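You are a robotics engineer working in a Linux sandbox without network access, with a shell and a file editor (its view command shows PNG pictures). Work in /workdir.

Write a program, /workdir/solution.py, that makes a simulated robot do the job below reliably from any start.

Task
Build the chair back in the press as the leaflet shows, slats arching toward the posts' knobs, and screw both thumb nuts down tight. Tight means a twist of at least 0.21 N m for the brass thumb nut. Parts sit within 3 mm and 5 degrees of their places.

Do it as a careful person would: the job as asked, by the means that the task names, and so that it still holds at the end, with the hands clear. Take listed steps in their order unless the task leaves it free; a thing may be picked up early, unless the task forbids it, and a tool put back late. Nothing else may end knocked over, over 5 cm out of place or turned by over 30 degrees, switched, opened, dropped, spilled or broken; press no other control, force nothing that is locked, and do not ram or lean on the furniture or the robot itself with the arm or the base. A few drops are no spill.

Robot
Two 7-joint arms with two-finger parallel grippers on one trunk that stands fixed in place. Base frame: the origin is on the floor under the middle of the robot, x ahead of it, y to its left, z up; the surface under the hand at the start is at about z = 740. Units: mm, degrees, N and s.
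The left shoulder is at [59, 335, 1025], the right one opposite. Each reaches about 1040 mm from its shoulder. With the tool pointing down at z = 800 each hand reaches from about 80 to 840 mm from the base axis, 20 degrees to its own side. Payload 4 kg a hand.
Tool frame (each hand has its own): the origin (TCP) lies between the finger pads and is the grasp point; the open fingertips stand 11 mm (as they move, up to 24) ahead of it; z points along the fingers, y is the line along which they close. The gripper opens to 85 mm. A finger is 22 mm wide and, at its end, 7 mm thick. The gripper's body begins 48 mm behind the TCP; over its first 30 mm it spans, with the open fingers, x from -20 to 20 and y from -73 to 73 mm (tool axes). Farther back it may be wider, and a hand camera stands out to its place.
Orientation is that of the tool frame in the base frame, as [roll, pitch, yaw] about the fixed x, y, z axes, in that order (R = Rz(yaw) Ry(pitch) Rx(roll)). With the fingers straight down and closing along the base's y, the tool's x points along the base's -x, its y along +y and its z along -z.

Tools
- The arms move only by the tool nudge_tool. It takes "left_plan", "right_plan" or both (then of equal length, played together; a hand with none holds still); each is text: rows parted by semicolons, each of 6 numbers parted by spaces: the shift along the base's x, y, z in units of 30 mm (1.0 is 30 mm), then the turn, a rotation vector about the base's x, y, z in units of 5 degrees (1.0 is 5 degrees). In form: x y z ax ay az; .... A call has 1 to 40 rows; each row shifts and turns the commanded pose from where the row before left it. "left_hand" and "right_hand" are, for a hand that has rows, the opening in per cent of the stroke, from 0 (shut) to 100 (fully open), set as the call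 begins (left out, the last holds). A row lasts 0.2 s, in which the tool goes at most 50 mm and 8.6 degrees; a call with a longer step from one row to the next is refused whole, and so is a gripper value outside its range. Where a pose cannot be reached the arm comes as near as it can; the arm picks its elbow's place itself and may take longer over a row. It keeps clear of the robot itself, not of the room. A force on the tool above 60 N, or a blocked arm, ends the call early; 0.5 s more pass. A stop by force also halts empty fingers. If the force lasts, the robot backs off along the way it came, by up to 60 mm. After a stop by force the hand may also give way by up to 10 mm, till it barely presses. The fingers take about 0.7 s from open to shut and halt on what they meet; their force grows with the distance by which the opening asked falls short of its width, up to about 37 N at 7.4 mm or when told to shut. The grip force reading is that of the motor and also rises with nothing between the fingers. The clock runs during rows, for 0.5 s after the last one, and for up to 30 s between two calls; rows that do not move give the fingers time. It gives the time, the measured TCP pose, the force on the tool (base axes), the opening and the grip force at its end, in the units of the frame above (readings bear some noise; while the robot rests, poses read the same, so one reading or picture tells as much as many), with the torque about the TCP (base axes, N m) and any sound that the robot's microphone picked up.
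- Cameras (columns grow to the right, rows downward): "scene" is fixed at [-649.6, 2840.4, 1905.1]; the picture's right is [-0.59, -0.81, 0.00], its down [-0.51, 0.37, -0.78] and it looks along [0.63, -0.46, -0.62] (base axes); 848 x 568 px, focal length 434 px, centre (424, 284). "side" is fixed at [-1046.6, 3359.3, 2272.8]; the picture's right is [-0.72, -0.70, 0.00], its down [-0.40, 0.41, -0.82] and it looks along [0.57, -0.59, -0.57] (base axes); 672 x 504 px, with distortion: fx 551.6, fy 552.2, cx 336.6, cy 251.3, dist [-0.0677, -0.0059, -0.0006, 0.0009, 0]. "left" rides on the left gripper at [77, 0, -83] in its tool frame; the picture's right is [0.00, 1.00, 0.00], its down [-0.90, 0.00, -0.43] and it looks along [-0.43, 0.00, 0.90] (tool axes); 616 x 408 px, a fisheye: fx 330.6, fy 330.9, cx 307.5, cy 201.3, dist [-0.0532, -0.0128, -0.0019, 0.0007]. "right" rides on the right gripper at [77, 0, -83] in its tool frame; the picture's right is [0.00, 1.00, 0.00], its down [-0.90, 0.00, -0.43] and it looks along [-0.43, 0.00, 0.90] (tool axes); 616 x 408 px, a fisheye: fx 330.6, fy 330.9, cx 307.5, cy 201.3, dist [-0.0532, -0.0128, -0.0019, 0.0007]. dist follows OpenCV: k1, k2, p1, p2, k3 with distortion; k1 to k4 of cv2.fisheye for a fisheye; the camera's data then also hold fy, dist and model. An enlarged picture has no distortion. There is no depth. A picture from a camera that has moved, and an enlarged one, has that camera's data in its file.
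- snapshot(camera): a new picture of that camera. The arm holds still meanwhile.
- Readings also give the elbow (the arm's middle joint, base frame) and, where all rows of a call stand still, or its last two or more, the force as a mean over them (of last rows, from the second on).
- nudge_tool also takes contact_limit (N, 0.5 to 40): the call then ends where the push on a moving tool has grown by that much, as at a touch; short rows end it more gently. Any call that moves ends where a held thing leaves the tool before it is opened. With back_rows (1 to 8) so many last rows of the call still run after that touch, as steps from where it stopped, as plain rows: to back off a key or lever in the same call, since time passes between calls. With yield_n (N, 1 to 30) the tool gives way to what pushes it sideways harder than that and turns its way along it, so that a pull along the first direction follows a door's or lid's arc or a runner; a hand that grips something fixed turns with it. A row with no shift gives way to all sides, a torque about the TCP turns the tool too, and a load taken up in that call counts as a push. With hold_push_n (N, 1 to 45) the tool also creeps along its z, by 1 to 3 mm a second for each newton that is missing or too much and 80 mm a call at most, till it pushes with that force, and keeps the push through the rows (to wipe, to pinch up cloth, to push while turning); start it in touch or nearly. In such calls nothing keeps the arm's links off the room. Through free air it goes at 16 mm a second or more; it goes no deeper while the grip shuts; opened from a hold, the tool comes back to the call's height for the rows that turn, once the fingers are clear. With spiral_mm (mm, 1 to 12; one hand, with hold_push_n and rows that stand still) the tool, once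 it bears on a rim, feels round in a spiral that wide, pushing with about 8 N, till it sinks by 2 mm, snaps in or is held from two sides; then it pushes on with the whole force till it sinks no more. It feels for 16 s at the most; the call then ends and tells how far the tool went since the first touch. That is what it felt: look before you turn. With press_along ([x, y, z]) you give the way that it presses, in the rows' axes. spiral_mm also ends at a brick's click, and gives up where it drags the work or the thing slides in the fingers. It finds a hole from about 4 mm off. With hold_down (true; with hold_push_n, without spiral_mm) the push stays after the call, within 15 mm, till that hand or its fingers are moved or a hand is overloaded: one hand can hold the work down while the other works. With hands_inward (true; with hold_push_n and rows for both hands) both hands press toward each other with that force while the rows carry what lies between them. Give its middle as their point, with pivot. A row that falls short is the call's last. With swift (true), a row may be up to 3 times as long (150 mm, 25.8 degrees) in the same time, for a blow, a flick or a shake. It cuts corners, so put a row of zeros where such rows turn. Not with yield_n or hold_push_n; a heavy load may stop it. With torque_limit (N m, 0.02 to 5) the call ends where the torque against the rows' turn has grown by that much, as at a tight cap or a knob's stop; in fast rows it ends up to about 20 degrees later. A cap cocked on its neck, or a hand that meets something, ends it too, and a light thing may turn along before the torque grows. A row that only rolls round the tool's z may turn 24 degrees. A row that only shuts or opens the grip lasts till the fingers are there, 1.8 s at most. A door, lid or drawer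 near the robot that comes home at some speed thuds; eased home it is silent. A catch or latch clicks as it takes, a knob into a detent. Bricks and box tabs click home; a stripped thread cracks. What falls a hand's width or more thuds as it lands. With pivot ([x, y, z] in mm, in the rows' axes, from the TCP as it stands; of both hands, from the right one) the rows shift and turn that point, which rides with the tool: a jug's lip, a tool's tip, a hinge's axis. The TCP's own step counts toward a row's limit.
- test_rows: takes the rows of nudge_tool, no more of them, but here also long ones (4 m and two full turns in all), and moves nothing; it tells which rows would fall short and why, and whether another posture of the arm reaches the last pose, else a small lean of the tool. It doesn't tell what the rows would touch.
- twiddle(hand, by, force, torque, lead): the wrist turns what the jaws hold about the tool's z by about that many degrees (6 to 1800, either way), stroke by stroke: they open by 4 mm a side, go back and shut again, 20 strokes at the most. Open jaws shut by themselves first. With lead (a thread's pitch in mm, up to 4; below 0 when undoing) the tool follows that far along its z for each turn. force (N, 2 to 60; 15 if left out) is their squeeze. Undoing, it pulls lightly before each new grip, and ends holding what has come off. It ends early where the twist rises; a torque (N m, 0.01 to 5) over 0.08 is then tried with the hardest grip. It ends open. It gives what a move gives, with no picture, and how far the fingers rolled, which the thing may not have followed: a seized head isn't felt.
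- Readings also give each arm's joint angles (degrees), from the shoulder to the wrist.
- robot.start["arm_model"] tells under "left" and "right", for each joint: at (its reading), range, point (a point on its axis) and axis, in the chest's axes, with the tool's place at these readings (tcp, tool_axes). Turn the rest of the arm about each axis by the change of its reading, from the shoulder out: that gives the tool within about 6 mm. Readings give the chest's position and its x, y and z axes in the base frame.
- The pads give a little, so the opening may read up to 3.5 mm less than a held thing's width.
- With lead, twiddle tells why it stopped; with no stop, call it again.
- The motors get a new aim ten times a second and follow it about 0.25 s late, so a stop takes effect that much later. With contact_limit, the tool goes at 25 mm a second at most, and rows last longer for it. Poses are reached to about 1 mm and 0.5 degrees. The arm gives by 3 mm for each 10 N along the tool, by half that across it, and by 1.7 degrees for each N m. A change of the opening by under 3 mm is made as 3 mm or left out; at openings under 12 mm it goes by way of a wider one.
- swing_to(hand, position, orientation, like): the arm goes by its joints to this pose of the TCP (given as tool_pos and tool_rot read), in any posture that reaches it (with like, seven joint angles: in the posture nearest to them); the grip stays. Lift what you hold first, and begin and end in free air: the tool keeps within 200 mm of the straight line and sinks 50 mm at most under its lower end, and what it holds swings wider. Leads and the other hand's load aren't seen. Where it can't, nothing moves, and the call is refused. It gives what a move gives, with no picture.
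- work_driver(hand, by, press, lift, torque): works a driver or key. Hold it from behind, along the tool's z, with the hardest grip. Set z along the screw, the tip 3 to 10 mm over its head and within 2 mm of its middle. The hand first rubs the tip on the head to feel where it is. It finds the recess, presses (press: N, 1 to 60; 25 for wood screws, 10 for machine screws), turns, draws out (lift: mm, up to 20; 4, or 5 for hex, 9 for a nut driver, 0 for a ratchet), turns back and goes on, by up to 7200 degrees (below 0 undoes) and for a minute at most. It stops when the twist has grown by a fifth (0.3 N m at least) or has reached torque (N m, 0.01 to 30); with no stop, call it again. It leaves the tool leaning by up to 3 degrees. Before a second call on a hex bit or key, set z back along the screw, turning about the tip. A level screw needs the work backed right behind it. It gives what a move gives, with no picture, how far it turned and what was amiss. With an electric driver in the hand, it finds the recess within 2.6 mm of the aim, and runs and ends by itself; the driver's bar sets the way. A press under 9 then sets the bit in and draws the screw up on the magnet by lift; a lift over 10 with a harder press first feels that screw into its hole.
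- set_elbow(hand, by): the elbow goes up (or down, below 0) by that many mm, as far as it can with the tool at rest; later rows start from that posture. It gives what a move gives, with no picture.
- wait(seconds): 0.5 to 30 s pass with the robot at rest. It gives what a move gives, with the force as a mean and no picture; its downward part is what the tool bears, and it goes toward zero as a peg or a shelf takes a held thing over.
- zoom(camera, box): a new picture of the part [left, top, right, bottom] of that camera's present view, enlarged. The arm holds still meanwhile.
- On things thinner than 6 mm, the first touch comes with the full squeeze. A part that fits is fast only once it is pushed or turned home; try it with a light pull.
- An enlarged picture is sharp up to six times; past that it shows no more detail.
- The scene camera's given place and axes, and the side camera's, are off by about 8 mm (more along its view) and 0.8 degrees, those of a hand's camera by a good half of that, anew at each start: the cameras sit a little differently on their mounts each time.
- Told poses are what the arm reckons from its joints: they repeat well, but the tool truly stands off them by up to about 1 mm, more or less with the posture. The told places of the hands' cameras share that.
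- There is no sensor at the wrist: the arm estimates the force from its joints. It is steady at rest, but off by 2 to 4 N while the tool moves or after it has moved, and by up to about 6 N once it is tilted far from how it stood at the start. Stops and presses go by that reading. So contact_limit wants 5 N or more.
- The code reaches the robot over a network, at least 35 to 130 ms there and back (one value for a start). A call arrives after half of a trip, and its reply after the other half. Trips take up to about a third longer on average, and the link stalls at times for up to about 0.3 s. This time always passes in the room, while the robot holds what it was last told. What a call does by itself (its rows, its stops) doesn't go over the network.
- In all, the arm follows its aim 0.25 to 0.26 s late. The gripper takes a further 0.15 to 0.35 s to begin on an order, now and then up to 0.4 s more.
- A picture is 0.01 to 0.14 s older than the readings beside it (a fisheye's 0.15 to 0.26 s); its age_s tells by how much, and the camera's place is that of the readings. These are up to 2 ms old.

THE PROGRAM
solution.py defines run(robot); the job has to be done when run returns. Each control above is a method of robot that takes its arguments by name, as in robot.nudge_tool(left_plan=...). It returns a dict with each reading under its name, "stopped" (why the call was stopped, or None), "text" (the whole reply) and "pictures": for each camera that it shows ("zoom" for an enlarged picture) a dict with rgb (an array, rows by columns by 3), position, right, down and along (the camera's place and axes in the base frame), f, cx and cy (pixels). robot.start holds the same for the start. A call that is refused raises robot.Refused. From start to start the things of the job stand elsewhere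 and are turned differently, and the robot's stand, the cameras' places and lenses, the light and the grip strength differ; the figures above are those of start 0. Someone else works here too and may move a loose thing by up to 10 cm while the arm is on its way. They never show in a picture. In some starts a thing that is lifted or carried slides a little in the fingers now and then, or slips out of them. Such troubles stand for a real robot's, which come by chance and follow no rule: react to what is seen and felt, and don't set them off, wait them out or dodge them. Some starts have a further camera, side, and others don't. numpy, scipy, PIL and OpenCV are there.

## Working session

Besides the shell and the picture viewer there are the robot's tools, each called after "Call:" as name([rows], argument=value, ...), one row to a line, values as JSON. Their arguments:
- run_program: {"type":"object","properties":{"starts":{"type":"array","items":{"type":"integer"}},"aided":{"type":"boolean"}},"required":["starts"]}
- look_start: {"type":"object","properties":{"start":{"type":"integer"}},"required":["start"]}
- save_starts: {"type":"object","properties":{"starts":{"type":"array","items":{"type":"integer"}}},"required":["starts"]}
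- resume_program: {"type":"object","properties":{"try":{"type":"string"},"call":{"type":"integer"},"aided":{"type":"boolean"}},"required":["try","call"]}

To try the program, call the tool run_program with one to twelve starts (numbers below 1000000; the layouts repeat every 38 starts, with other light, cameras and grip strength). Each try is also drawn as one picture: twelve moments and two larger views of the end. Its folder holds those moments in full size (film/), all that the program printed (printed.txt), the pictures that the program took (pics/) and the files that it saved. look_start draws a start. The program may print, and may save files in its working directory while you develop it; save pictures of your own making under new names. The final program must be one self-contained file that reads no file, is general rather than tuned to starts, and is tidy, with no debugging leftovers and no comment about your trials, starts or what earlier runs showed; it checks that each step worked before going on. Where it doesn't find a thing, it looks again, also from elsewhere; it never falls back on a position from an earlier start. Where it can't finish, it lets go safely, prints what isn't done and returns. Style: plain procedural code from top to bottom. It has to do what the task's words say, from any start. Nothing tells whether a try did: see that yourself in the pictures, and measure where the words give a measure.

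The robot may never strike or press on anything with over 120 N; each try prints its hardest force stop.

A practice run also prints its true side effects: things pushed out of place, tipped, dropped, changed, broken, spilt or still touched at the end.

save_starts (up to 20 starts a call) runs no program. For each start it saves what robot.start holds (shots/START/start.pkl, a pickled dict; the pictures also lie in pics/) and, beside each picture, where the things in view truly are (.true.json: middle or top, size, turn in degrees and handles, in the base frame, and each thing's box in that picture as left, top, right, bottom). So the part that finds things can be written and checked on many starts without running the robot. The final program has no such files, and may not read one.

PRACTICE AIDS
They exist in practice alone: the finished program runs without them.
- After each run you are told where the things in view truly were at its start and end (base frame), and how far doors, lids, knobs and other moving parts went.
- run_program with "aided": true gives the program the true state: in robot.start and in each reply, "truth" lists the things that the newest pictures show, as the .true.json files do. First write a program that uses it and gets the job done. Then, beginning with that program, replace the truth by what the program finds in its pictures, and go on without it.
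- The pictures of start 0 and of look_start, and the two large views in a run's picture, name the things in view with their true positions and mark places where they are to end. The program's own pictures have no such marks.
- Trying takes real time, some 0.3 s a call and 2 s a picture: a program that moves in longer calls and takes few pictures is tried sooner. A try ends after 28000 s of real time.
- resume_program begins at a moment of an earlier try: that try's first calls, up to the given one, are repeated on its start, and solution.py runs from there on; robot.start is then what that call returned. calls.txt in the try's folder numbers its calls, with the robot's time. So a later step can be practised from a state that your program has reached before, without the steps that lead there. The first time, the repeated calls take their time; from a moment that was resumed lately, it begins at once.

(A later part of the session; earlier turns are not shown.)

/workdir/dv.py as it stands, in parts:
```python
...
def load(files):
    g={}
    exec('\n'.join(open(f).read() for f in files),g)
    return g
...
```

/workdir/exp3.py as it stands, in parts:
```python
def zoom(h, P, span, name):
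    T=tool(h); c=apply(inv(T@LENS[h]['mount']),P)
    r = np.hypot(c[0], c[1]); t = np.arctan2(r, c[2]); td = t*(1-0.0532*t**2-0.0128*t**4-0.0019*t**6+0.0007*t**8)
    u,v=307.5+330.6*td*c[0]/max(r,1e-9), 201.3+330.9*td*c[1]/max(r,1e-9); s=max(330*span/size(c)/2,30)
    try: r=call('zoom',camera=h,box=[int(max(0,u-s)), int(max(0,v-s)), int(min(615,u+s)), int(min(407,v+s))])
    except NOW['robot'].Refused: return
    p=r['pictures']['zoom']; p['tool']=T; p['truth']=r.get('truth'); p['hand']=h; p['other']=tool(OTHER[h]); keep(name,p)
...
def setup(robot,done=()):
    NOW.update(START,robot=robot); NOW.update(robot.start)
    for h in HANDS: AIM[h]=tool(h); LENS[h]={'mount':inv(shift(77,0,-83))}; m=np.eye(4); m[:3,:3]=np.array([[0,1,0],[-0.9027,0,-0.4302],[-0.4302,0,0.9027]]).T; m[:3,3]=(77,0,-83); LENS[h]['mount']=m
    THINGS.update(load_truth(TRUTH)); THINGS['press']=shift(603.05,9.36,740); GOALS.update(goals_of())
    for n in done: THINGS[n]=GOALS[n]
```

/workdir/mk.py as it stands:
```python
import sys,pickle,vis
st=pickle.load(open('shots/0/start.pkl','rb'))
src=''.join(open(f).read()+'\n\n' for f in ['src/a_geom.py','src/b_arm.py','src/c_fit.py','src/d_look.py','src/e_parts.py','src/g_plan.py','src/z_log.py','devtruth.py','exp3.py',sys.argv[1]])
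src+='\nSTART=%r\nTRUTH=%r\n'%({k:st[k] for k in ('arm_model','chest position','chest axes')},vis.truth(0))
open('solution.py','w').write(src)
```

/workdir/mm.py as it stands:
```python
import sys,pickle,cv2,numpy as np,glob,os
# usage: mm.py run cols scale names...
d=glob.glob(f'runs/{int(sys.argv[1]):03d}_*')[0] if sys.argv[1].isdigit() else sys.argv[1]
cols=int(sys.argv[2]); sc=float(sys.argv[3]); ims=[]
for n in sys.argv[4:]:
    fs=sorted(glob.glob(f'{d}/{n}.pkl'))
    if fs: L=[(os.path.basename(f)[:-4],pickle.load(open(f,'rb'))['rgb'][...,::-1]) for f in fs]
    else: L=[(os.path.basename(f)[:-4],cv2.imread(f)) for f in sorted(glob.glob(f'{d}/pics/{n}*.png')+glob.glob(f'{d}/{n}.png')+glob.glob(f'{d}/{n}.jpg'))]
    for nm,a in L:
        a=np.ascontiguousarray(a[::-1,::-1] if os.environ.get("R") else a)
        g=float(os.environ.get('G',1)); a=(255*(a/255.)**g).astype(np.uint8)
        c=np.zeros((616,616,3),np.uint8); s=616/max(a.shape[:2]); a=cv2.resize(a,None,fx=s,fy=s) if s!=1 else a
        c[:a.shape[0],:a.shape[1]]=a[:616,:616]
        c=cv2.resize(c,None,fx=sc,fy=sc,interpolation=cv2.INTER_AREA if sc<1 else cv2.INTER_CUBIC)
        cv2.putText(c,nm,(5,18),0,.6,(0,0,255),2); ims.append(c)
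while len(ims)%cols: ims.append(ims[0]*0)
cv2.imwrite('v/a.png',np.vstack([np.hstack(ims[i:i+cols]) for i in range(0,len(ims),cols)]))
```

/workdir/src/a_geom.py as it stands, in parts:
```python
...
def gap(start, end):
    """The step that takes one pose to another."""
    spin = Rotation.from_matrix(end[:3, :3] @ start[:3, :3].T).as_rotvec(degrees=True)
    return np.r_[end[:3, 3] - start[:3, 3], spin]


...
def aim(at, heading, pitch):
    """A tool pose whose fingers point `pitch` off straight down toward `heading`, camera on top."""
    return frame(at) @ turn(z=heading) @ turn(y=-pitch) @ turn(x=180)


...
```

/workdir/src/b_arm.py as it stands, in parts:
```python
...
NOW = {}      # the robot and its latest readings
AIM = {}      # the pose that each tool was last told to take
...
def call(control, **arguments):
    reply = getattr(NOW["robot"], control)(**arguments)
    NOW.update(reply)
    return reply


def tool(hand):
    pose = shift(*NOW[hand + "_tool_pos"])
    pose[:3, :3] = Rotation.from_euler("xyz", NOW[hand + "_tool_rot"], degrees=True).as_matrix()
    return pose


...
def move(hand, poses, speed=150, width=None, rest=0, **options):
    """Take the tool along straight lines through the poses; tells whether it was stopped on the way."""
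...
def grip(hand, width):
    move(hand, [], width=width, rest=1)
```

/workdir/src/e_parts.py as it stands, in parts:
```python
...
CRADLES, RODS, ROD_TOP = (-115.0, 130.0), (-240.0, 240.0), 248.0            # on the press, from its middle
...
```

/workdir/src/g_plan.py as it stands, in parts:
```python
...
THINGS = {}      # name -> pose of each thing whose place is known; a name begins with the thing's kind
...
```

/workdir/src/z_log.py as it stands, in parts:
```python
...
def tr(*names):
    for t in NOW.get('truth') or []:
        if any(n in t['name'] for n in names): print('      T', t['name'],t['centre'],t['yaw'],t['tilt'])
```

Call:
resume_program(try="015_start0", call=178, aided=true)

```text
start 0: the program ran to its end; ended at 414 s after 15 calls; force stops 0; side effects: none; picture: runs/017_start0/film.png
truly, at the start (base frame, mm): ash chair post middle [361.0, -34.0, 754.0], turned -92.0 degrees; ash chair post middle [419.0, 93.0, 754.0], turned -89.0 degrees; short oak rung middle [450.0, 454.0, 818.0], turned -90.0 degrees; short oak rung middle [505.0, 454.0, 818.0], turned -90.0 degrees; short oak rung middle [560.0, 454.0, 818.0], turned -90.0 degrees; arched cherry slat middle [451.0, 382.0, 818.0], turned -90.0 degrees; arched cherry slat middle [506.0, 382.0, 818.0], turned -90.0 degrees; arched cherry slat middle [561.0, 382.0, 818.0], turned -90.0 degrees; walnut saddle block middle [436.0, -351.0, 752.0], turned -29.0 degrees; walnut saddle block middle [341.0, -377.0, 752.0], turned -174.0 degrees; press bar middle [521.0, 27.0, 750.0], turned -88.0 degrees; steel washer middle [621.0, -319.0, 756.0], turned -107.0 degrees; steel washer middle [601.0, -386.0, 756.0], turned -107.0 degrees; brass thumb nut middle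 [357.0, -292.0, 747.0], turned -87.0 degrees; brass thumb nut middle [414.0, -417.0, 747.0], turned -67.0 degrees
truly, at the end (base frame, mm): ash chair post middle [603.0, 3.0, 782.0], turned -90.0 degrees; ash chair post middle [603.0, 3.0, 920.0], turned -90.0 degrees; short oak rung middle [603.0, 170.0, 851.0], turned -135.0 degrees; short oak rung middle [603.0, 110.0, 851.0], turned -150.0 degrees; short oak rung middle [603.0, 50.0, 851.0], turned -150.0 degrees; arched cherry slat middle [603.0, -21.0, 851.0], turned -90.0 degrees; arched cherry slat middle [603.0, -81.0, 851.0], turned -90.0 degrees; arched cherry slat middle [603.0, -141.0, 851.0], turned -90.0 degrees; walnut saddle block middle [603.0, 139.0, 934.0], turned 90.0 degrees; walnut saddle block middle [603.0, -106.0, 934.0], turned 90.0 degrees; press bar middle [603.0, 9.0, 956.0], turned -90.0 degrees; steel washer middle [621.0, -319.0, 756.0], turned -107.0 degrees; steel washer middle [603.0, -230.0, 967.0], turned -50.0 degrees; brass thumb nut middle [603.0, -230.0, 980.0], turned -90.0 degrees; brass thumb nut middle [414.0, -417.0, 747.0], turned -67.0 degrees; leaflet middle [828.0, -194.0, 873.0], turned -93.0 degrees
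t 3.749702395515318 31
   #1 317s swing r [356.9, -291.9, 836.2] [-180.0, 0.1, 17.9] F [0.9, -0.4, 1.3] T [0.22, 0.21, -0.14] w 40.3 J [6, 20, 0, 130, 0, 29, 10] dq 1.0  
   #2 318s nudge r [356.5, -292.0, 836.1] [-180.0, 0.1, 17.9] F [0.6, -0.6, 1.4] T [0.22, 0.23, -0.13] w 47.4 J [6, 20, 0, 130, 0, 29, 10]  {'right_hand': 55.29} 
   #3 319s nudge r [357.0, -292.2, 766.2] [-180.0, 0.2, 17.9] F [0.4, 0.2, 2.7] T [0.01, 0.02, -0.11] w 47.4 J [6, 32, 0, 133, 1, 14, 9]   
   #4 321s nudge r [356.6, -292.4, 766.1] [-180.0, 0.2, 17.9] F [0.5, 0.7, 3.2] T [-0.06, 0.06, -0.13] w 30.7 J [6, 32, 0, 133, 1, 14, 9]  {'right_hand': 0.0} 
   #5 322s nudge r [356.5, -291.5, 806.5] [-180.0, 0.1, 17.9] F [-0.4, -0.8, -1.6] T [0.3, -0.11, -0.11] w 30.7 J [6, 25, 0, 132, 1, 22, 9]   
   #6 326s swing r [518.3, -249.6, 1084.3] [179.6, 0.1, 15.8] F [0.7, 0.1, -0.1] T [0.12, 0.18, -0.16] w 30.7 J [9, 21, 0, 73, 0, 85, 5] dq 0.3  
   #7 328s swing r [603.4, -230.7, 1043.8] [-180.0, -0.1, 15.2] F [-0.2, -0.4, 1.3] T [0.1, 0.13, 0.03] w 30.7 J [10, 34, 0, 58, 0, 86, 4] dq 0.2  
   #8 329s nudge r [603.0, -230.8, 1019.7] [-180.0, -0.1, 15.2] F [1.3, -0.5, 0.9] T [0.23, 0.31, -0.1] w 30.7 J [10, 34, 0, 62, 0, 82, 4]   
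   #10 331s nudge r [602.9, -230.4, 1007.5] [-180.0, 0.0, 15.2] F [1.0, -0.4, 2.1] T [0.28, 0.35, -0.09] w 30.7 J [10, 35, 0, 64, 0, 80, 4]  {'contact_limit': 6} 
      T walnut saddle block [603.0, 139.0, 934.0] 90.0 0
      T walnut saddle block [603.0, -106.0, 934.0] 90.0 0
      T brass thumb nut [603.0, -230.0, 989.0] -90.0 1
      T brass thumb nut [414.0, -417.0, 747.0] -67.0 0
   #12 354s twidd r [602.6, -230.1, 1007.6] [179.8, 0.0, -165.1] F [0.7, -0.3, 1.9] T [0.17, 0.16, -0.08] w 45.9 J [29, 38, 39, 65, -23, 83, -159]  {'by': 360, 'lead': 1.25, 'torque': 0.25} fingers rolled: 360.0 | strokes: 3
      T walnut saddle block [603.0, 139.0, 934.0] 90.0 0
      T walnut saddle block [603.0, -106.0, 934.0] 90.0 0
      T brass thumb nut [603.0, -230.0, 983.0] -90.0 0
      T brass thumb nut [414.0, -417.0, 747.0] -67.0 0
   #14 414s twidd r [602.9, -229.9, 1005.4] [-179.7, 0.0, -164.9] F [0.5, -1.4, 1.1] T [0.31, 0.38, 0.0] w 47.4 J [29, 37, 37, 65, -21, 83, -160]  {'by': 720, 'lead': 1.25, 'torque': 0.25} fingers rolled: 720.0 | strokes: 5
      T walnut saddle block [603.0, 139.0, 934.0] 90.0 0
      T walnut saddle block [603.0, -106.0, 934.0] 90.0 0
      T brass thumb nut [603.0, -230.0, 980.0] -90.0 0
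      T brass thumb nut [414.0, -417.0, 747.0] -67.0 0
```

```bash
cd /workdir; python3 mm.py 17 4 0.6 n_a n_b n_c n_d; python3 - <<'E'
import pickle
for n in 'abcd':
    p=pickle.load(open(f'/workdir/runs/017_start0/n_{n}.pkl','rb'))
    print([t for t in p['truth'] if 'nut' in t['name']][:1])
E
tail -7 runs/017_start0/calls.txt
```

```text
[{'name': 'walnut saddle block', 'centre': [603.0, 139.0, 934.0], 'size': [28.0, 50.0, 24.0], 'yaw': 90.0, 'tilt': 0, 'foot_top_z': [922.0, 946.0]}]
[{'name': 'walnut saddle block', 'centre': [603.0, 139.0, 934.0], 'size': [28.0, 50.0, 24.0], 'yaw': 90.0, 'tilt': 0, 'foot_top_z': [922.0, 946.0]}]
[{'name': 'walnut saddle block', 'centre': [603.0, 139.0, 934.0], 'size': [28.0, 50.0, 24.0], 'yaw': 90.0, 'tilt': 0, 'foot_top_z': [922.0, 946.0]}]
[{'name': 'walnut saddle block', 'centre': [603.0, 139.0, 934.0], 'size': [28.0, 50.0, 24.0], 'yaw': 90.0, 'tilt': 0, 'foot_top_z': [922.0, 946.0]}]
187 329.1 s zoom
188 331.1 s nudge_tool
189 331.1 s zoom
190 353.7 s twiddle
191 353.7 s zoom
192 414.4 s twiddle
193 414.5 s zoom
```

View /workdir/v/a.png

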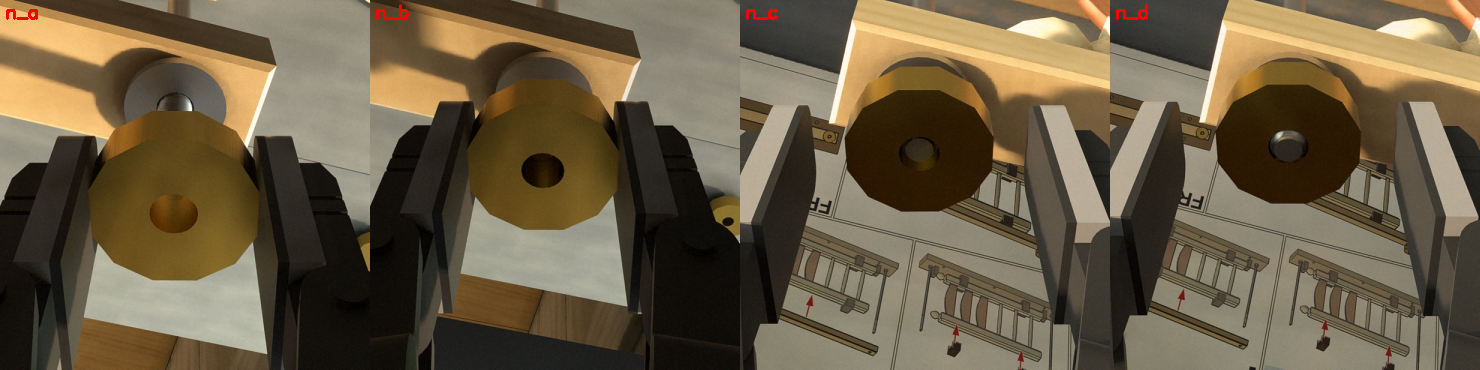

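```bash
cd /workdir; cat > e6.py <<'E'
def run(robot):
    setup(robot,['post lower','rung 0','rung 1','rung 2','slat 0','slat 1','slat 2','post upper','saddle 0','saddle 1','bar 0'])
    P=THINGS['press']; h='right'
    AIM[h]=aim((603,-230.6,1000.0),195,0)
    print(gap(tool(h),AIM[h]))
    g=AIM[h]; AIM[h]=tool(h); move(h,[g],30,rest=1)
    zoom(h,(603,9.36+RODS[0],990),70,'n_a'); tr('brass')
    def roll(by,step,dz=0,**o):
        n=int(round(abs(by)/step)); row='0 0 %.5f 0 0 %.5f'%(dz/n/30,-by/n/5)
        call('nudge_tool',right_plan=';'.join([row]*n+['0 0 0 0 0 0']*2),**o)
    for k in range(7):
        grip(h,0)
        for j in range(3):
            roll(60,10,-1.25/6,torque_limit=0.25)
            if NOW['stopped']: break
        zoom(h,(603,9.36+RODS[0],990),70,'n_%d'%k); tr('brass')
        if NOW['stopped'] or abs(NOW['right_ft_torque'][2])>0.4: break
        grip(h,42); roll(-180,20)
E
python3 mk.py e6.py
```

```text
(no output)
```

Call:
resume_program(try="017_start0", call=193, aided=true)

```text
start 0: the program ran to its end; ended at 506 s after 49 calls; force stops 0; side effects: none; picture: runs/018_start0/film.png
truly, at the start (base frame, mm): ash chair post middle [361.0, -34.0, 754.0], turned -92.0 degrees; ash chair post middle [419.0, 93.0, 754.0], turned -89.0 degrees; short oak rung middle [450.0, 454.0, 818.0], turned -90.0 degrees; short oak rung middle [505.0, 454.0, 818.0], turned -90.0 degrees; short oak rung middle [560.0, 454.0, 818.0], turned -90.0 degrees; arched cherry slat middle [451.0, 382.0, 818.0], turned -90.0 degrees; arched cherry slat middle [506.0, 382.0, 818.0], turned -90.0 degrees; arched cherry slat middle [561.0, 382.0, 818.0], turned -90.0 degrees; walnut saddle block middle [436.0, -351.0, 752.0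], turned -29.0 degrees; walnut saddle block middle [341.0, -377.0, 752.0], turned -174.0 degrees; press bar middle [521.0, 27.0, 750.0], turned -88.0 degrees; steel washer middle [621.0, -319.0, 756.0], turned -107.0 degrees; steel washer middle [601.0, -386.0, 756.0], turned -107.0 degrees; brass thumb nut middle [357.0, -292.0, 747.0], turned -87.0 degrees; brass thumb nut middle [414.0, -417.0, 747.0], turned -67.0 degrees
truly, at the end (base frame, mm): ash chair post middle [603.0, 3.0, 782.0], turned -90.0 degrees; ash chair post middle [603.0, 3.0, 920.0], turned -90.0 degrees; short oak rung middle [603.0, 170.0, 851.0], turned -135.0 degrees; short oak rung middle [603.0, 110.0, 851.0], turned -150.0 degrees; short oak rung middle [603.0, 50.0, 851.0], turned -150.0 degrees; arched cherry slat middle [603.0, -21.0, 851.0], turned -90.0 degrees; arched cherry slat middle [603.0, -81.0, 851.0], turned -90.0 degrees; arched cherry slat middle [603.0, -141.0, 851.0], turned -90.0 degrees; walnut saddle block middle [603.0, 139.0, 934.0], turned 90.0 degrees; walnut saddle block middle [603.0, -106.0, 934.0], turned 90.0 degrees; press bar middle [603.0, 9.0, 956.0], turned -90.0 degrees; steel washer middle [621.0, -319.0, 756.0], turned -107.0 degrees; steel washer middle [603.0, -230.0, 967.0], turned -50.0 degrees; brass thumb nut middle [603.0, -230.0, 977.0], turned 38.0 degrees; brass thumb nut middle [414.0, -417.0, 747.0], turned -67.0 degrees; leaflet middle [828.0, -194.0, 873.0], turned -93.0 degrees
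, -32, 64, 19, 81, -86]  {'right_hand': 49.41} 
   #35 479s nudge r [602.8, -229.6, 999.8] [180.0, 0.4, 116.2] F [1.1, 0.4, 0.9] T [0.17, 0.16, 0.07] w 42.2 J [-17, 52, -72, 64, 49, 93, 74]   
   #36 481s nudge r [602.8, -229.6, 1000.0] [180.0, 0.4, 116.2] F [0.7, 0.2, 1.2] T [0.15, 0.15, 0.08] w 30.7 J [-17, 52, -72, 64, 49, 93, 74]  {'right_hand': 0.0} 
   #37 483s nudge r [603.3, -229.7, 999.8] [-180.0, 0.3, 56.2] F [-0.3, -0.4, 1.1] T [0.17, 0.13, -0.23] w 30.7 J [-15, 47, -60, 63, 40, 88, 19]  {'torque_limit': 0.25} 
   #38 485s nudge r [603.2, -230.1, 999.7] [179.9, 0.3, -4.1] F [2.9, -1.4, 1.6] T [0.17, 0.19, -0.32] w 30.7 J [-11, 43, -47, 63, 30, 85, -34]  {'torque_limit': 0.25} 
   #39 487s nudge r [603.1, -230.4, 999.6] [179.9, 0.3, -37.4] F [1.4, -0.9, 1.4] T [0.27, 0.29, -0.09] w 30.7 J [-8, 41, -40, 64, 25, 83, -64]  {'torque_limit': 0.25} stopped in row 4 (right hand): the torque grew by the amount asked; the commanded pose is now the measured one
      T brass thumb nut [603.0, -230.0, 978.0] -142.0 0
      T brass thumb nut [414.0, -417.0, 747.0] -67.0 0
   #41 488s nudge r [603.0, -230.3, 999.5] [179.9, 0.3, -37.4] F [0.8, -0.4, 1.4] T [0.29, 0.34, -0.07] w 42.5 J [-8, 41, -40, 64, 25, 83, -64]  {'right_hand': 49.41} 
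   #42 492s nudge r [603.1, -229.5, 999.0] [179.9, 0.3, 142.6] F [1.0, -1.3, 1.2] T [0.32, 0.34, -0.02] w 42.2 J [-18, 55, -79, 64, 54, 96, 98]   
   #43 493s nudge r [602.9, -230.1, 999.8] [-180.0, 0.4, 142.6] F [0.7, 0.4, 1.1] T [0.02, 0.37, -0.05] w 30.7 J [-18, 55, -79, 64, 54, 96, 98]  {'right_hand': 0.0} 
   #44 496s nudge r [602.9, -230.1, 999.6] [180.0, 0.3, 82.7] F [-0.6, -0.1, 0.6] T [0.23, 0.08, 0.05] w 30.7 J [-16, 49, -66, 63, 45, 91, 43]  {'torque_limit': 0.25} 
   #45 498s nudge r [603.0, -230.1, 999.4] [180.0, 0.3, 22.5] F [0.0, -0.1, 0.8] T [0.14, 0.12, -0.12] w 30.7 J [-13, 45, -54, 63, 35, 86, -11]  {'torque_limit': 0.25} 
   #46 500s nudge r [602.9, -230.2, 999.1] [-180.0, 0.4, -37.2] F [0.8, -1.4, 0.8] T [0.28, 0.05, -0.16] w 30.7 J [-9, 41, -42, 64, 26, 83, -65]  {'torque_limit': 0.25} 
      T brass thumb nut [603.0, -230.0, 977.0] 38.0 0
      T brass thumb nut [414.0, -417.0, 747.0] -67.0 0
   #48 502s nudge r [603.3, -229.8, 999.6] [-180.0, 0.4, -37.2] F [1.5, -0.2, 1.0] T [0.07, 0.22, -0.11] w 42.2 J [-9, 41, -42, 64, 26, 83, -65]  {'right_hand': 49.41} 
   #49 506s nudge r [603.0, -230.2, 999.7] [179.7, 0.4, 142.6] F [-0.3, 0.4, 0.1] T [0.06, 0.02, -0.17] w 42.5 J [-19, 55, -80, 64, 55, 96, 97]
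```

```bash
cd /workdir; grep -v "414.0, -417" runs/018_start0/printed.txt | cut -c1-200 | head -48; tail -2 runs/018_start0/calls.txt
```

```text
[ 0.2        -0.7        -5.1         0.28970992  0.07789857 -0.09999977]
   #1 415s nudge r [603.0, -230.1, 1000.4] [-179.7, 0.0, -164.9] F [-0.7, -1.2, 1.8] T [0.27, 0.29, 0.01] w 47.4 J [29, 38, 37, 66, -21, 82, -160]   
      T brass thumb nut [603.0, -230.0, 980.0] -90.0 0
   #3 417s nudge r [602.7, -230.1, 1000.8] [-180.0, 0.3, -164.9] F [1.6, 1.0, 1.4] T [0.2, 0.44, -0.07] w 30.7 J [29, 37, 37, 66, -22, 81, -159]  {'right_hand': 0.0} 
   #4 420s nudge r [602.8, -230.0, 1000.8] [179.8, 0.1, 151.5] F [1.3, 1.6, 1.5] T [0.35, 0.0, -0.09] w 30.7 J [41, 68, 111, 67, -77, 117, -175]  {'torque_limit': 0.25} right hand out of reach, approa
   #5 421s nudge r [602.7, -230.1, 1000.7] [179.6, 0.2, 151.1] F [4.6, 3.2, 3.0] T [0.26, 0.24, -0.09] w 30.7 J [41, 68, 111, 67, -77, 117, -175]  {'torque_limit': 0.25} right hand out of reach, appro
   #6 421s nudge r [602.7, -230.1, 1000.7] [179.6, 0.2, 151.1] F [4.7, 3.5, 3.7] T [0.23, 0.26, -0.09] w 30.7 J [41, 68, 111, 67, -77, 117, -175]  {'torque_limit': 0.25} right hand out of reach, appro
      T brass thumb nut [603.0, -230.0, 980.0] -134.0 0
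   #8 423s nudge r [602.8, -230.0, 1000.8] [179.7, 0.1, 151.0] F [0.5, 0.0, 1.8] T [0.23, 0.29, -0.09] w 42.2 J [41, 68, 111, 67, -77, 117, -176]  {'right_hand': 49.41} 
   #9 426s nudge r [601.3, -232.0, 999.7] [179.7, 0.3, -29.0] F [0.5, -0.3, 1.2] T [0.2, 0.31, -0.08] w 42.2 J [3, 36, -12, 65, 7, 80, -44]   
   #10 428s nudge r [602.4, -229.7, 1000.5] [180.0, 0.2, -28.9] F [3.0, 2.2, 1.2] T [0.25, 0.12, -0.12] w 30.7 J [3, 36, -12, 65, 7, 79, -44]  {'right_hand': 0.0} 
   #11 431s nudge r [602.7, -229.5, 1000.3] [-179.8, 0.5, -88.9] F [4.6, 1.5, 1.2] T [0.46, 0.25, -0.07] w 30.7 J [11, 35, 1, 65, -1, 78, -98]  {'torque_limit': 0.25} 
   #12 433s nudge r [603.1, -230.0, 999.9] [179.9, 0.8, -148.8] F [5.6, 2.8, 1.1] T [0.02, -0.2, -0.12] w 30.7 J [18, 35, 16, 66, -9, 78, -152]  {'torque_limit': 0.25} 
   #13 437s nudge r [603.0, -230.4, 999.7] [179.5, 0.6, 151.2] F [5.1, 2.2, 1.5] T [0.16, 0.05, -0.15] w 30.7 J [42, 68, 112, 68, -77, 116, -175]  {'torque_limit': 0.25} 
      T brass thumb nut [603.0, -230.0, 980.0] 46.0 0
   #15 438s nudge r [603.1, -230.4, 999.8] [179.4, 0.6, 151.2] F [0.0, 0.1, 1.5] T [0.03, 0.16, -0.14] w 42.5 J [42, 68, 111, 68, -77, 116, -175]  {'right_hand': 49.41} 
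   #16 441s nudge r [600.9, -231.9, 999.9] [179.5, 0.1, -29.0] F [0.3, -0.1, 1.8] T [0.13, 0.31, -0.08] w 42.2 J [3, 36, -12, 65, 7, 80, -44]   
   #17 443s nudge r [602.2, -229.7, 1000.4] [179.9, 0.4, -28.9] F [3.7, 2.1, 1.2] T [0.12, 0.11, -0.09] w 30.7 J [3, 36, -12, 64, 7, 80, -44]  {'right_hand': 0.0} 
   #18 446s nudge r [602.9, -229.0, 999.9] [-179.8, 0.4, -88.8] F [4.9, 2.2, 0.9] T [0.33, 0.17, 0.02] w 30.7 J [11, 35, 1, 65, -1, 78, -98]  {'torque_limit': 0.25} 
   #19 449s nudge r [603.6, -229.8, 999.9] [179.9, 0.8, -148.6] F [5.8, 1.3, 1.7] T [0.23, 0.13, -0.05] w 30.7 J [17, 35, 14, 66, -8, 78, -152]  {'torque_limit': 0.25} 
   #20 452s nudge r [603.4, -230.6, 999.8] [179.5, 0.7, 151.1] F [8.3, 1.6, 1.6] T [0.4, 0.02, -0.29] w 30.7 J [42, 68, 111, 68, -77, 116, -175]  {'torque_limit': 0.25} 
      T brass thumb nut [603.0, -230.0, 979.0] -134.0 0
   #22 453s nudge r [603.4, -230.6, 999.8] [179.5, 0.7, 151.1] F [0.6, 0.1, 1.5] T [0.27, 0.15, -0.32] w 42.5 J [42, 68, 111, 68, -77, 116, -175]  {'right_hand': 49.41} 
   #23 457s nudge r [601.6, -231.7, 999.7] [179.8, 0.3, -29.1] F [-0.4, -0.4, 0.8] T [0.14, -0.03, -0.16] w 42.5 J [3, 36, -12, 65, 7, 80, -44]   
   #24 458s nudge r [602.5, -229.8, 1000.4] [-179.9, 0.3, -29.0] F [1.9, 2.1, 0.5] T [0.06, -0.16, -0.1] w 30.7 J [3, 36, -12, 65, 7, 79, -44]  {'right_hand': 0.0} 
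   #25 460s nudge r [602.8, -229.6, 1000.2] [-179.9, 0.4, -63.6] F [-0.2, -0.2, 1.2] T [0.05, 0.11, -0.06] w 30.7 J [7, 35, -4, 65, 2, 79, -75]  {'torque_limit': 0.25} stopped in row 4 (right hand): t
      T brass thumb nut [603.0, -230.0, 979.0] -168.0 0
   #27 461s nudge r [602.8, -229.6, 1000.2] [-179.9, 0.4, -63.6] F [0.2, -0.2, 1.2] T [0.03, 0.1, -0.05] w 42.2 J [7, 35, -4, 65, 2, 79, -75]  {'right_hand': 49.41} 
   #28 465s nudge r [602.3, -229.5, 1000.1] [-180.0, 0.5, 116.3] F [0.4, 0.0, 1.2] T [0.22, 0.29, -0.13] w 42.2 J [-17, 51, -71, 64, 48, 92, 75]   
   #29 467s nudge r [602.7, -229.4, 1000.3] [-180.0, 0.5, 116.2] F [2.4, 0.6, 1.5] T [0.24, 0.3, -0.13] w 30.7 J [-17, 51, -71, 64, 48, 92, 75]  {'right_hand': 0.0} 
   #30 470s nudge r [603.4, -229.6, 1000.1] [-180.0, 0.4, 56.4] F [2.0, 1.8, 0.7] T [0.14, 0.11, -0.01] w 30.7 J [-14, 46, -58, 63, 38, 88, 21]  {'torque_limit': 0.25} 
   #31 472s nudge r [603.5, -230.0, 999.7] [-179.9, 0.4, -4.0] F [2.4, -1.3, 0.3] T [0.2, -0.1, -0.01] w 30.7 J [-10, 42, -46, 63, 29, 84, -33]  {'torque_limit': 0.25} 
   #32 474s nudge r [603.1, -230.5, 999.4] [-179.9, 0.4, -63.9] F [3.3, -1.1, 1.0] T [0.24, 0.01, -0.01] w 30.7 J [-5, 39, -32, 64, 19, 81, -87]  {'torque_limit': 0.25} 
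      T brass thumb nut [603.0, -230.0, 978.0] 11.0 0
   #34 475s nudge r [602.2, -230.1, 1000.6] [-179.9, 0.3, -63.5] F [0.0, -1.3, 1.0] T [0.32, 0.07, 0.0] w 42.2 J [-5, 38, -32, 64, 19, 81, -86]  {'right_hand': 49.41} 
   #35 479s nudge r [602.8, -229.6, 999.8] [180.0, 0.4, 116.2] F [1.1, 0.4, 0.9] T [0.17, 0.16, 0.07] w 42.2 J [-17, 52, -72, 64, 49, 93, 74]   
   #36 481s nudge r [602.8, -229.6, 1000.0] [180.0, 0.4, 116.2] F [0.7, 0.2, 1.2] T [0.15, 0.15, 0.08] w 30.7 J [-17, 52, -72, 64, 49, 93, 74]  {'right_hand': 0.0} 
   #37 483s nudge r [603.3, -229.7, 999.8] [-180.0, 0.3, 56.2] F [-0.3, -0.4, 1.1] T [0.17, 0.13, -0.23] w 30.7 J [-15, 47, -60, 63, 40, 88, 19]  {'torque_limit': 0.25} 
   #38 485s nudge r [603.2, -230.1, 999.7] [179.9, 0.3, -4.1] F [2.9, -1.4, 1.6] T [0.17, 0.19, -0.32] w 30.7 J [-11, 43, -47, 63, 30, 85, -34]  {'torque_limit': 0.25} 
   #39 487s nudge r [603.1, -230.4, 999.6] [179.9, 0.3, -37.4] F [1.4, -0.9, 1.4] T [0.27, 0.29, -0.09] w 30.7 J [-8, 41, -40, 64, 25, 83, -64]  {'torque_limit': 0.25} stopped in row 4 (right hand): t
      T brass thumb nut [603.0, -230.0, 978.0] -142.0 0
   #41 488s nudge r [603.0, -230.3, 999.5] [179.9, 0.3, -37.4] F [0.8, -0.4, 1.4] T [0.29, 0.34, -0.07] w 42.5 J [-8, 41, -40, 64, 25, 83, -64]  {'right_hand': 49.41} 
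   #42 492s nudge r [603.1, -229.5, 999.0] [179.9, 0.3, 142.6] F [1.0, -1.3, 1.2] T [0.32, 0.34, -0.02] w 42.2 J [-18, 55, -79, 64, 54, 96, 98]   
   #43 493s nudge r [602.9, -230.1, 999.8] [-180.0, 0.4, 142.6] F [0.7, 0.4, 1.1] T [0.02, 0.37, -0.05] w 30.7 J [-18, 55, -79, 64, 54, 96, 98]  {'right_hand': 0.0} 
   #44 496s nudge r [602.9, -230.1, 999.6] [180.0, 0.3, 82.7] F [-0.6, -0.1, 0.6] T [0.23, 0.08, 0.05] w 30.7 J [-16, 49, -66, 63, 45, 91, 43]  {'torque_limit': 0.25} 
   #45 498s nudge r [603.0, -230.1, 999.4] [180.0, 0.3, 22.5] F [0.0, -0.1, 0.8] T [0.14, 0.12, -0.12] w 30.7 J [-13, 45, -54, 63, 35, 86, -11]  {'torque_limit': 0.25} 
   #46 500s nudge r [602.9, -230.2, 999.1] [-180.0, 0.4, -37.2] F [0.8, -1.4, 0.8] T [0.28, 0.05, -0.16] w 30.7 J [-9, 41, -42, 64, 26, 83, -65]  {'torque_limit': 0.25} 
      T brass thumb nut [603.0, -230.0, 977.0] 38.0 0
241 502.5 s nudge_tool
242 506.4 s nudge_tool
```

```bash
cd /workdir; cat > e6.py <<'E'
def run(robot):
    setup(robot,['post lower','rung 0','rung 1','rung 2','slat 0','slat 1','slat 2','post upper','saddle 0','saddle 1','bar 0'])
    P=THINGS['press']; h='right'
    def roll(by,step,dz=0,**o):
        n=int(round(abs(by)/step)); row='0 0 %.5f 0 0 %.5f'%(dz/n/30,-by/n/5)
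        call('nudge_tool',right_plan=';'.join([row]*n+['0 0 0 0 0 0']*2),**o)
    hard=0
    for k in range(4):
        grip(h,0)
        for j in range(12):
            roll(15,5,-1.25/24)
            if abs(NOW['right_ft_torque'][2])>0.3 or hard:
                hard+=1; zoom(h,(603,9.36+RODS[0],990),70,'n_%02d'%hard); tr('brass')
            if hard>9: return
        grip(h,42); roll(-180,20)
E
python3 mk.py e6.py
```

```text
(no output)
```

Call:
resume_program(try="018_start0", call=242, aided=true)

```text
start 0: the program ran to its end; ended at 608 s after 60 calls; force stops 0; side effects: none; picture: runs/019_start0/film.png
truly, at the start (base frame, mm): ash chair post middle [361.0, -34.0, 754.0], turned -92.0 degrees; ash chair post middle [419.0, 93.0, 754.0], turned -89.0 degrees; short oak rung middle [450.0, 454.0, 818.0], turned -90.0 degrees; short oak rung middle [505.0, 454.0, 818.0], turned -90.0 degrees; short oak rung middle [560.0, 454.0, 818.0], turned -90.0 degrees; arched cherry slat middle [451.0, 382.0, 818.0], turned -90.0 degrees; arched cherry slat middle [506.0, 382.0, 818.0], turned -90.0 degrees; arched cherry slat middle [561.0, 382.0, 818.0], turned -90.0 degrees; walnut saddle block middle [436.0, -351.0, 752.0], turned -29.0 degrees; walnut saddle block middle [341.0, -377.0, 752.0], turned -174.0 degrees; press bar middle [521.0, 27.0, 750.0], turned -88.0 degrees; steel washer middle [621.0, -319.0, 756.0], turned -107.0 degrees; steel washer middle [601.0, -386.0, 756.0], turned -107.0 degrees; brass thumb nut middle [357.0, -292.0, 747.0], turned -87.0 degrees; brass thumb nut middle [414.0, -417.0, 747.0], turned -67.0 degrees
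truly, at the end (base frame, mm): ash chair post middle [603.0, 3.0, 782.0], turned -90.0 degrees; ash chair post middle [603.0, 3.0, 920.0], turned -90.0 degrees; short oak rung middle [603.0, 170.0, 851.0], turned -135.0 degrees; short oak rung middle [603.0, 110.0, 851.0], turned -150.0 degrees; short oak rung middle [603.0, 50.0, 851.0], turned -149.0 degrees; arched cherry slat middle [603.0, -21.0, 851.0], turned -90.0 degrees; arched cherry slat middle [603.0, -81.0, 851.0], turned -90.0 degrees; arched cherry slat middle [604.0, -141.0, 851.0], turned -90.0 degrees; walnut saddle block middle [603.0, 139.0, 934.0], turned 90.0 degrees; walnut saddle block middle [604.0, -105.0, 934.0], turned 90.0 degrees; press bar middle [604.0, 10.0, 958.0], turned -90.0 degrees; steel washer middle [621.0, -319.0, 756.0], turned -107.0 degrees; steel washer middle [604.0, -230.0, 965.0], turned -52.0 degrees; brass thumb nut middle [603.0, -230.0, 975.0], turned 38.0 degrees; brass thumb nut middle [414.0, -417.0, 747.0], turned -67.0 degrees; leaflet middle [828.0, -194.0, 873.0], turned -93.0 degrees
.4, -37.4] F [0.3, -1.3, 1.4] T [0.14, 0.16, 0.05] w 42.5 J [-11, 43, -48, 63, 31, 85, -68]  {'right_hand': 49.41} 
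   #45 583s nudge r [603.1, -230.2, 999.9] [-179.8, 0.3, 142.6] F [0.4, -0.1, 1.0] T [0.12, 0.27, 0.0] w 42.5 J [-18, 58, -85, 64, 59, 99, 96]   
   #46 584s nudge r [602.7, -229.8, 999.8] [179.9, 0.3, 142.7] F [-1.3, -0.2, 3.1] T [0.14, 0.34, -0.04] w 30.7 J [-19, 58, -85, 64, 59, 99, 96]  {'right_hand': 0.0} 
   #47 586s nudge r [602.7, -229.8, 999.7] [179.9, 0.3, 127.9] F [-2.3, 0.1, 2.7] T [0.17, 0.27, 0.04] w 30.7 J [-18, 56, -82, 64, 57, 98, 82]   
   #48 587s nudge r [602.8, -229.7, 999.7] [179.9, 0.2, 112.7] F [-2.4, -0.5, 2.2] T [0.24, 0.27, 0.08] w 30.7 J [-18, 55, -80, 64, 55, 96, 68]   
   #49 589s nudge r [602.9, -229.7, 999.6] [179.9, 0.2, 97.8] F [0.0, 0.1, 2.0] T [0.12, 0.09, -0.01] w 30.7 J [-18, 54, -78, 64, 53, 95, 54]   
   #50 590s nudge r [602.9, -229.7, 999.6] [179.9, 0.2, 82.6] F [1.4, -1.0, 0.7] T [0.19, 0.23, -0.07] w 30.7 J [-18, 53, -74, 64, 50, 94, 40]   
   #51 592s nudge r [603.0, -229.7, 999.5] [179.9, 0.3, 67.6] F [0.7, -1.3, 0.8] T [0.16, 0.24, 0.01] w 30.7 J [-17, 52, -72, 63, 49, 93, 26]   
   #52 593s nudge r [603.1, -229.7, 999.5] [179.9, 0.2, 52.7] F [0.8, -0.6, 1.0] T [0.11, 0.3, -0.03] w 30.7 J [-17, 50, -69, 63, 46, 91, 12]   
   #53 595s nudge r [603.1, -229.8, 999.4] [179.9, 0.2, 37.9] F [0.2, 0.3, 1.3] T [-0.09, 0.21, -0.12] w 30.7 J [-16, 50, -67, 63, 45, 91, -1]   
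   #54 596s nudge r [603.1, -229.8, 999.4] [179.9, 0.3, 22.7] F [0.6, -0.2, 2.0] T [0.02, 0.26, -0.18] w 30.7 J [-15, 48, -63, 63, 42, 89, -14]   
   #55 598s nudge r [603.2, -229.9, 999.3] [179.9, 0.3, 7.6] F [1.2, -1.2, 1.5] T [0.2, 0.18, -0.12] w 30.7 J [-15, 47, -60, 63, 40, 88, -28]   
   #56 599s nudge r [603.1, -230.2, 999.5] [179.9, 0.3, -7.4] F [-0.2, -0.3, 0.4] T [0.08, 0.08, -0.1] w 30.7 J [-14, 46, -57, 63, 37, 87, -41]   
   #57 601s nudge r [603.1, -230.3, 999.5] [179.9, 0.3, -22.3] F [0.6, 0.0, 2.6] T [0.22, 0.27, -0.11] w 30.7 J [-13, 45, -54, 63, 35, 86, -55]   
   #58 602s nudge r [603.1, -230.4, 999.4] [179.9, 0.3, -37.4] F [0.9, -1.2, 1.8] T [0.26, 0.23, -0.15] w 30.7 J [-12, 44, -50, 63, 32, 85, -69]   
   #59 604s nudge r [603.1, -230.3, 999.5] [179.9, 0.3, -37.4] F [0.7, -1.0, 1.8] T [0.26, 0.24, -0.12] w 42.5 J [-12, 44, -50, 63, 32, 85, -69]  {'right_hand': 49.41} 
   #60 608s nudge r [602.9, -230.4, 999.3] [179.8, 0.3, 142.8] F [-0.7, -0.5, 0.7] T [0.04, 0.03, 0.11] w 42.5 J [-19, 59, -87, 64, 60, 100, 95]
```

```bash
cd /workdir; grep -v "414.0, -417" runs/019_start0/printed.txt | cut -c1-260 | tail -42
```

```text
   #19 537s nudge r [603.1, -230.8, 999.5] [179.8, 0.4, 97.6] F [0.3, -0.2, 0.9] T [0.12, 0.39, -0.27] w 30.7 J [-18, 53, -74, 64, 51, 94, 55]   
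   #20 538s nudge r [602.7, -230.6, 999.3] [179.9, 0.5, 82.7] F [-2.6, -1.4, 1.5] T [-0.02, 0.24, -0.12] w 30.7 J [-17, 51, -71, 64, 48, 92, 41]   
   #21 540s nudge r [602.6, -230.5, 999.3] [179.9, 0.5, 67.5] F [-1.1, -0.8, 1.5] T [-0.01, 0.27, -0.13] w 30.7 J [-16, 50, -68, 63, 46, 92, 27]   
   #22 542s nudge r [602.4, -230.4, 999.2] [179.9, 0.6, 52.7] F [-1.5, -1.9, 1.4] T [0.3, 0.35, -0.1] w 30.7 J [-16, 49, -65, 63, 43, 90, 14]   
   #23 543s nudge r [602.3, -230.3, 999.2] [-180.0, 0.5, 37.7] F [-2.2, -2.6, 1.8] T [0.27, 0.29, -0.18] w 30.7 J [-15, 48, -63, 63, 42, 89, 0]   
   #24 545s nudge r [602.3, -230.2, 999.1] [-179.9, 0.7, 23.0] F [-3.8, -0.2, 1.3] T [-0.05, 0.09, -0.13] w 30.7 J [-14, 47, -59, 63, 39, 88, -12]   
   #25 546s nudge r [602.2, -230.0, 999.1] [180.0, 0.5, 8.0] F [-1.9, 0.2, 0.8] T [0.18, 0.47, -0.18] w 30.7 J [-13, 45, -55, 63, 36, 87, -25]   
   #26 548s nudge r [602.2, -229.8, 999.0] [-180.0, 0.4, -7.2] F [-2.3, 0.2, 0.4] T [0.39, 0.44, -0.25] w 30.7 J [-13, 45, -53, 63, 34, 86, -40]   
   #27 549s nudge r [602.3, -229.7, 998.9] [180.0, 0.5, -22.1] F [-2.1, -0.4, 1.9] T [0.32, 0.25, -0.17] w 30.7 J [-12, 43, -50, 63, 31, 85, -53]   
   #28 551s nudge r [602.4, -229.6, 998.9] [180.0, 0.5, -37.4] F [-1.3, -0.2, 1.7] T [0.23, 0.49, -0.15] w 30.7 J [-10, 42, -46, 64, 28, 84, -66]   
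   #29 552s nudge r [603.3, -230.1, 1000.1] [180.0, 0.5, -37.4] F [-0.1, -0.3, -0.2] T [0.14, 0.31, -0.24] w 42.5 J [-10, 42, -46, 63, 28, 84, -66]  {'right_hand': 49.41} 
   #30 556s nudge r [603.2, -230.0, 999.4] [179.8, 0.3, 142.6] F [0.8, 0.2, 0.7] T [0.09, 0.4, 0.06] w 42.5 J [-19, 57, -83, 64, 58, 98, 96]   
   #31 558s nudge r [603.0, -230.2, 999.6] [179.8, 0.3, 142.6] F [0.3, -0.4, 1.1] T [0.02, 0.47, 0.06] w 30.7 J [-19, 57, -83, 64, 58, 98, 96]  {'right_hand': 0.0} 
   #32 559s nudge r [603.0, -230.2, 999.5] [179.8, 0.3, 127.9] F [0.4, -1.1, 0.5] T [0.31, 0.39, -0.04] w 30.7 J [-18, 56, -80, 64, 55, 96, 83]   
   #33 561s nudge r [602.9, -230.2, 999.5] [179.8, 0.3, 112.7] F [0.8, -1.0, 0.4] T [0.32, 0.47, 0.01] w 30.7 J [-18, 55, -78, 64, 54, 96, 68]   
   #34 562s nudge r [602.9, -230.2, 999.4] [179.9, 0.3, 97.6] F [-0.2, -0.7, 1.3] T [0.29, 0.12, 0.07] w 30.7 J [-18, 53, -75, 64, 51, 94, 54]   
   #35 564s nudge r [602.9, -230.2, 999.4] [179.9, 0.3, 82.7] F [-0.1, -1.5, 0.7] T [0.18, 0.07, -0.08] w 30.7 J [-17, 52, -73, 64, 49, 93, 40]   
   #36 565s nudge r [602.8, -230.2, 999.3] [179.9, 0.3, 67.6] F [0.7, -0.1, 0.9] T [0.11, 0.29, -0.05] w 30.7 J [-17, 51, -70, 64, 48, 92, 26]   
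   #37 567s nudge r [602.8, -230.2, 999.3] [179.9, 0.3, 52.8] F [-0.2, -0.1, 1.0] T [-0.07, 0.22, 0.09] w 30.7 J [-16, 50, -67, 63, 45, 91, 13]   
   #38 568s nudge r [602.8, -230.1, 999.2] [179.9, 0.3, 37.8] F [1.3, -0.5, 0.8] T [0.28, 0.49, 0.02] w 30.7 J [-16, 49, -65, 63, 43, 90, 0]   
   #39 570s nudge r [602.8, -230.1, 999.2] [179.9, 0.3, 22.8] F [1.0, -0.6, 1.6] T [0.24, 0.27, -0.02] w 30.7 J [-15, 47, -61, 63, 40, 89, -13]   
   #40 571s nudge r [602.8, -230.0, 999.1] [179.9, 0.3, 7.7] F [0.6, -0.4, 1.7] T [0.03, 0.25, -0.04] w 30.7 J [-14, 47, -59, 63, 38, 88, -27]   
   #41 573s nudge r [602.8, -230.0, 999.0] [179.9, 0.3, -7.2] F [-0.4, -1.6, 1.8] T [0.16, 0.13, -0.02] w 30.7 J [-13, 45, -55, 63, 35, 87, -41]   
   #42 575s nudge r [602.8, -229.9, 999.0] [179.9, 0.3, -22.3] F [0.4, -0.3, 0.7] T [0.24, 0.1, -0.03] w 30.7 J [-13, 44, -52, 63, 34, 86, -55]   
   #43 577s nudge r [602.8, -229.9, 998.9] [179.9, 0.4, -37.4] F [0.4, 0.2, -1.4] T [0.03, 0.18, 0.1] w 30.7 J [-11, 43, -48, 63, 31, 85, -68]   
   #44 579s nudge r [602.8, -230.0, 999.9] [179.8, 0.4, -37.4] F [0.3, -1.3, 1.4] T [0.14, 0.16, 0.05] w 42.5 J [-11, 43, -48, 63, 31, 85, -68]  {'right_hand': 49.41} 
   #45 583s nudge r [603.1, -230.2, 999.9] [-179.8, 0.3, 142.6] F [0.4, -0.1, 1.0] T [0.12, 0.27, 0.0] w 42.5 J [-18, 58, -85, 64, 59, 99, 96]   
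   #46 584s nudge r [602.7, -229.8, 999.8] [179.9, 0.3, 142.7] F [-1.3, -0.2, 3.1] T [0.14, 0.34, -0.04] w 30.7 J [-19, 58, -85, 64, 59, 99, 96]  {'right_hand': 0.0} 
   #47 586s nudge r [602.7, -229.8, 999.7] [179.9, 0.3, 127.9] F [-2.3, 0.1, 2.7] T [0.17, 0.27, 0.04] w 30.7 J [-18, 56, -82, 64, 57, 98, 82]   
   #48 587s nudge r [602.8, -229.7, 999.7] [179.9, 0.2, 112.7] F [-2.4, -0.5, 2.2] T [0.24, 0.27, 0.08] w 30.7 J [-18, 55, -80, 64, 55, 96, 68]   
   #49 589s nudge r [602.9, -229.7, 999.6] [179.9, 0.2, 97.8] F [0.0, 0.1, 2.0] T [0.12, 0.09, -0.01] w 30.7 J [-18, 54, -78, 64, 53, 95, 54]   
   #50 590s nudge r [602.9, -229.7, 999.6] [179.9, 0.2, 82.6] F [1.4, -1.0, 0.7] T [0.19, 0.23, -0.07] w 30.7 J [-18, 53, -74, 64, 50, 94, 40]   
   #51 592s nudge r [603.0, -229.7, 999.5] [179.9, 0.3, 67.6] F [0.7, -1.3, 0.8] T [0.16, 0.24, 0.01] w 30.7 J [-17, 52, -72, 63, 49, 93, 26]   
   #52 593s nudge r [603.1, -229.7, 999.5] [179.9, 0.2, 52.7] F [0.8, -0.6, 1.0] T [0.11, 0.3, -0.03] w 30.7 J [-17, 50, -69, 63, 46, 91, 12]   
   #53 595s nudge r [603.1, -229.8, 999.4] [179.9, 0.2, 37.9] F [0.2, 0.3, 1.3] T [-0.09, 0.21, -0.12] w 30.7 J [-16, 50, -67, 63, 45, 91, -1]   
   #54 596s nudge r [603.1, -229.8, 999.4] [179.9, 0.3, 22.7] F [0.6, -0.2, 2.0] T [0.02, 0.26, -0.18] w 30.7 J [-15, 48, -63, 63, 42, 89, -14]   
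   #55 598s nudge r [603.2, -229.9, 999.3] [179.9, 0.3, 7.6] F [1.2, -1.2, 1.5] T [0.2, 0.18, -0.12] w 30.7 J [-15, 47, -60, 63, 40, 88, -28]   
   #56 599s nudge r [603.1, -230.2, 999.5] [179.9, 0.3, -7.4] F [-0.2, -0.3, 0.4] T [0.08, 0.08, -0.1] w 30.7 J [-14, 46, -57, 63, 37, 87, -41]   
   #57 601s nudge r [603.1, -230.3, 999.5] [179.9, 0.3, -22.3] F [0.6, 0.0, 2.6] T [0.22, 0.27, -0.11] w 30.7 J [-13, 45, -54, 63, 35, 86, -55]   
   #58 602s nudge r [603.1, -230.4, 999.4] [179.9, 0.3, -37.4] F [0.9, -1.2, 1.8] T [0.26, 0.23, -0.15] w 30.7 J [-12, 44, -50, 63, 32, 85, -69]   
   #59 604s nudge r [603.1, -230.3, 999.5] [179.9, 0.3, -37.4] F [0.7, -1.0, 1.8] T [0.26, 0.24, -0.12] w 42.5 J [-12, 44, -50, 63, 32, 85, -69]  {'right_hand': 49.41} 
   #60 608s nudge r [602.9, -230.4, 999.3] [179.8, 0.3, 142.8] F [-0.7, -0.5, 0.7] T [0.04, 0.03, 0.11] w 42.5 J [-19, 59, -87, 64, 60, 100, 95]   
```

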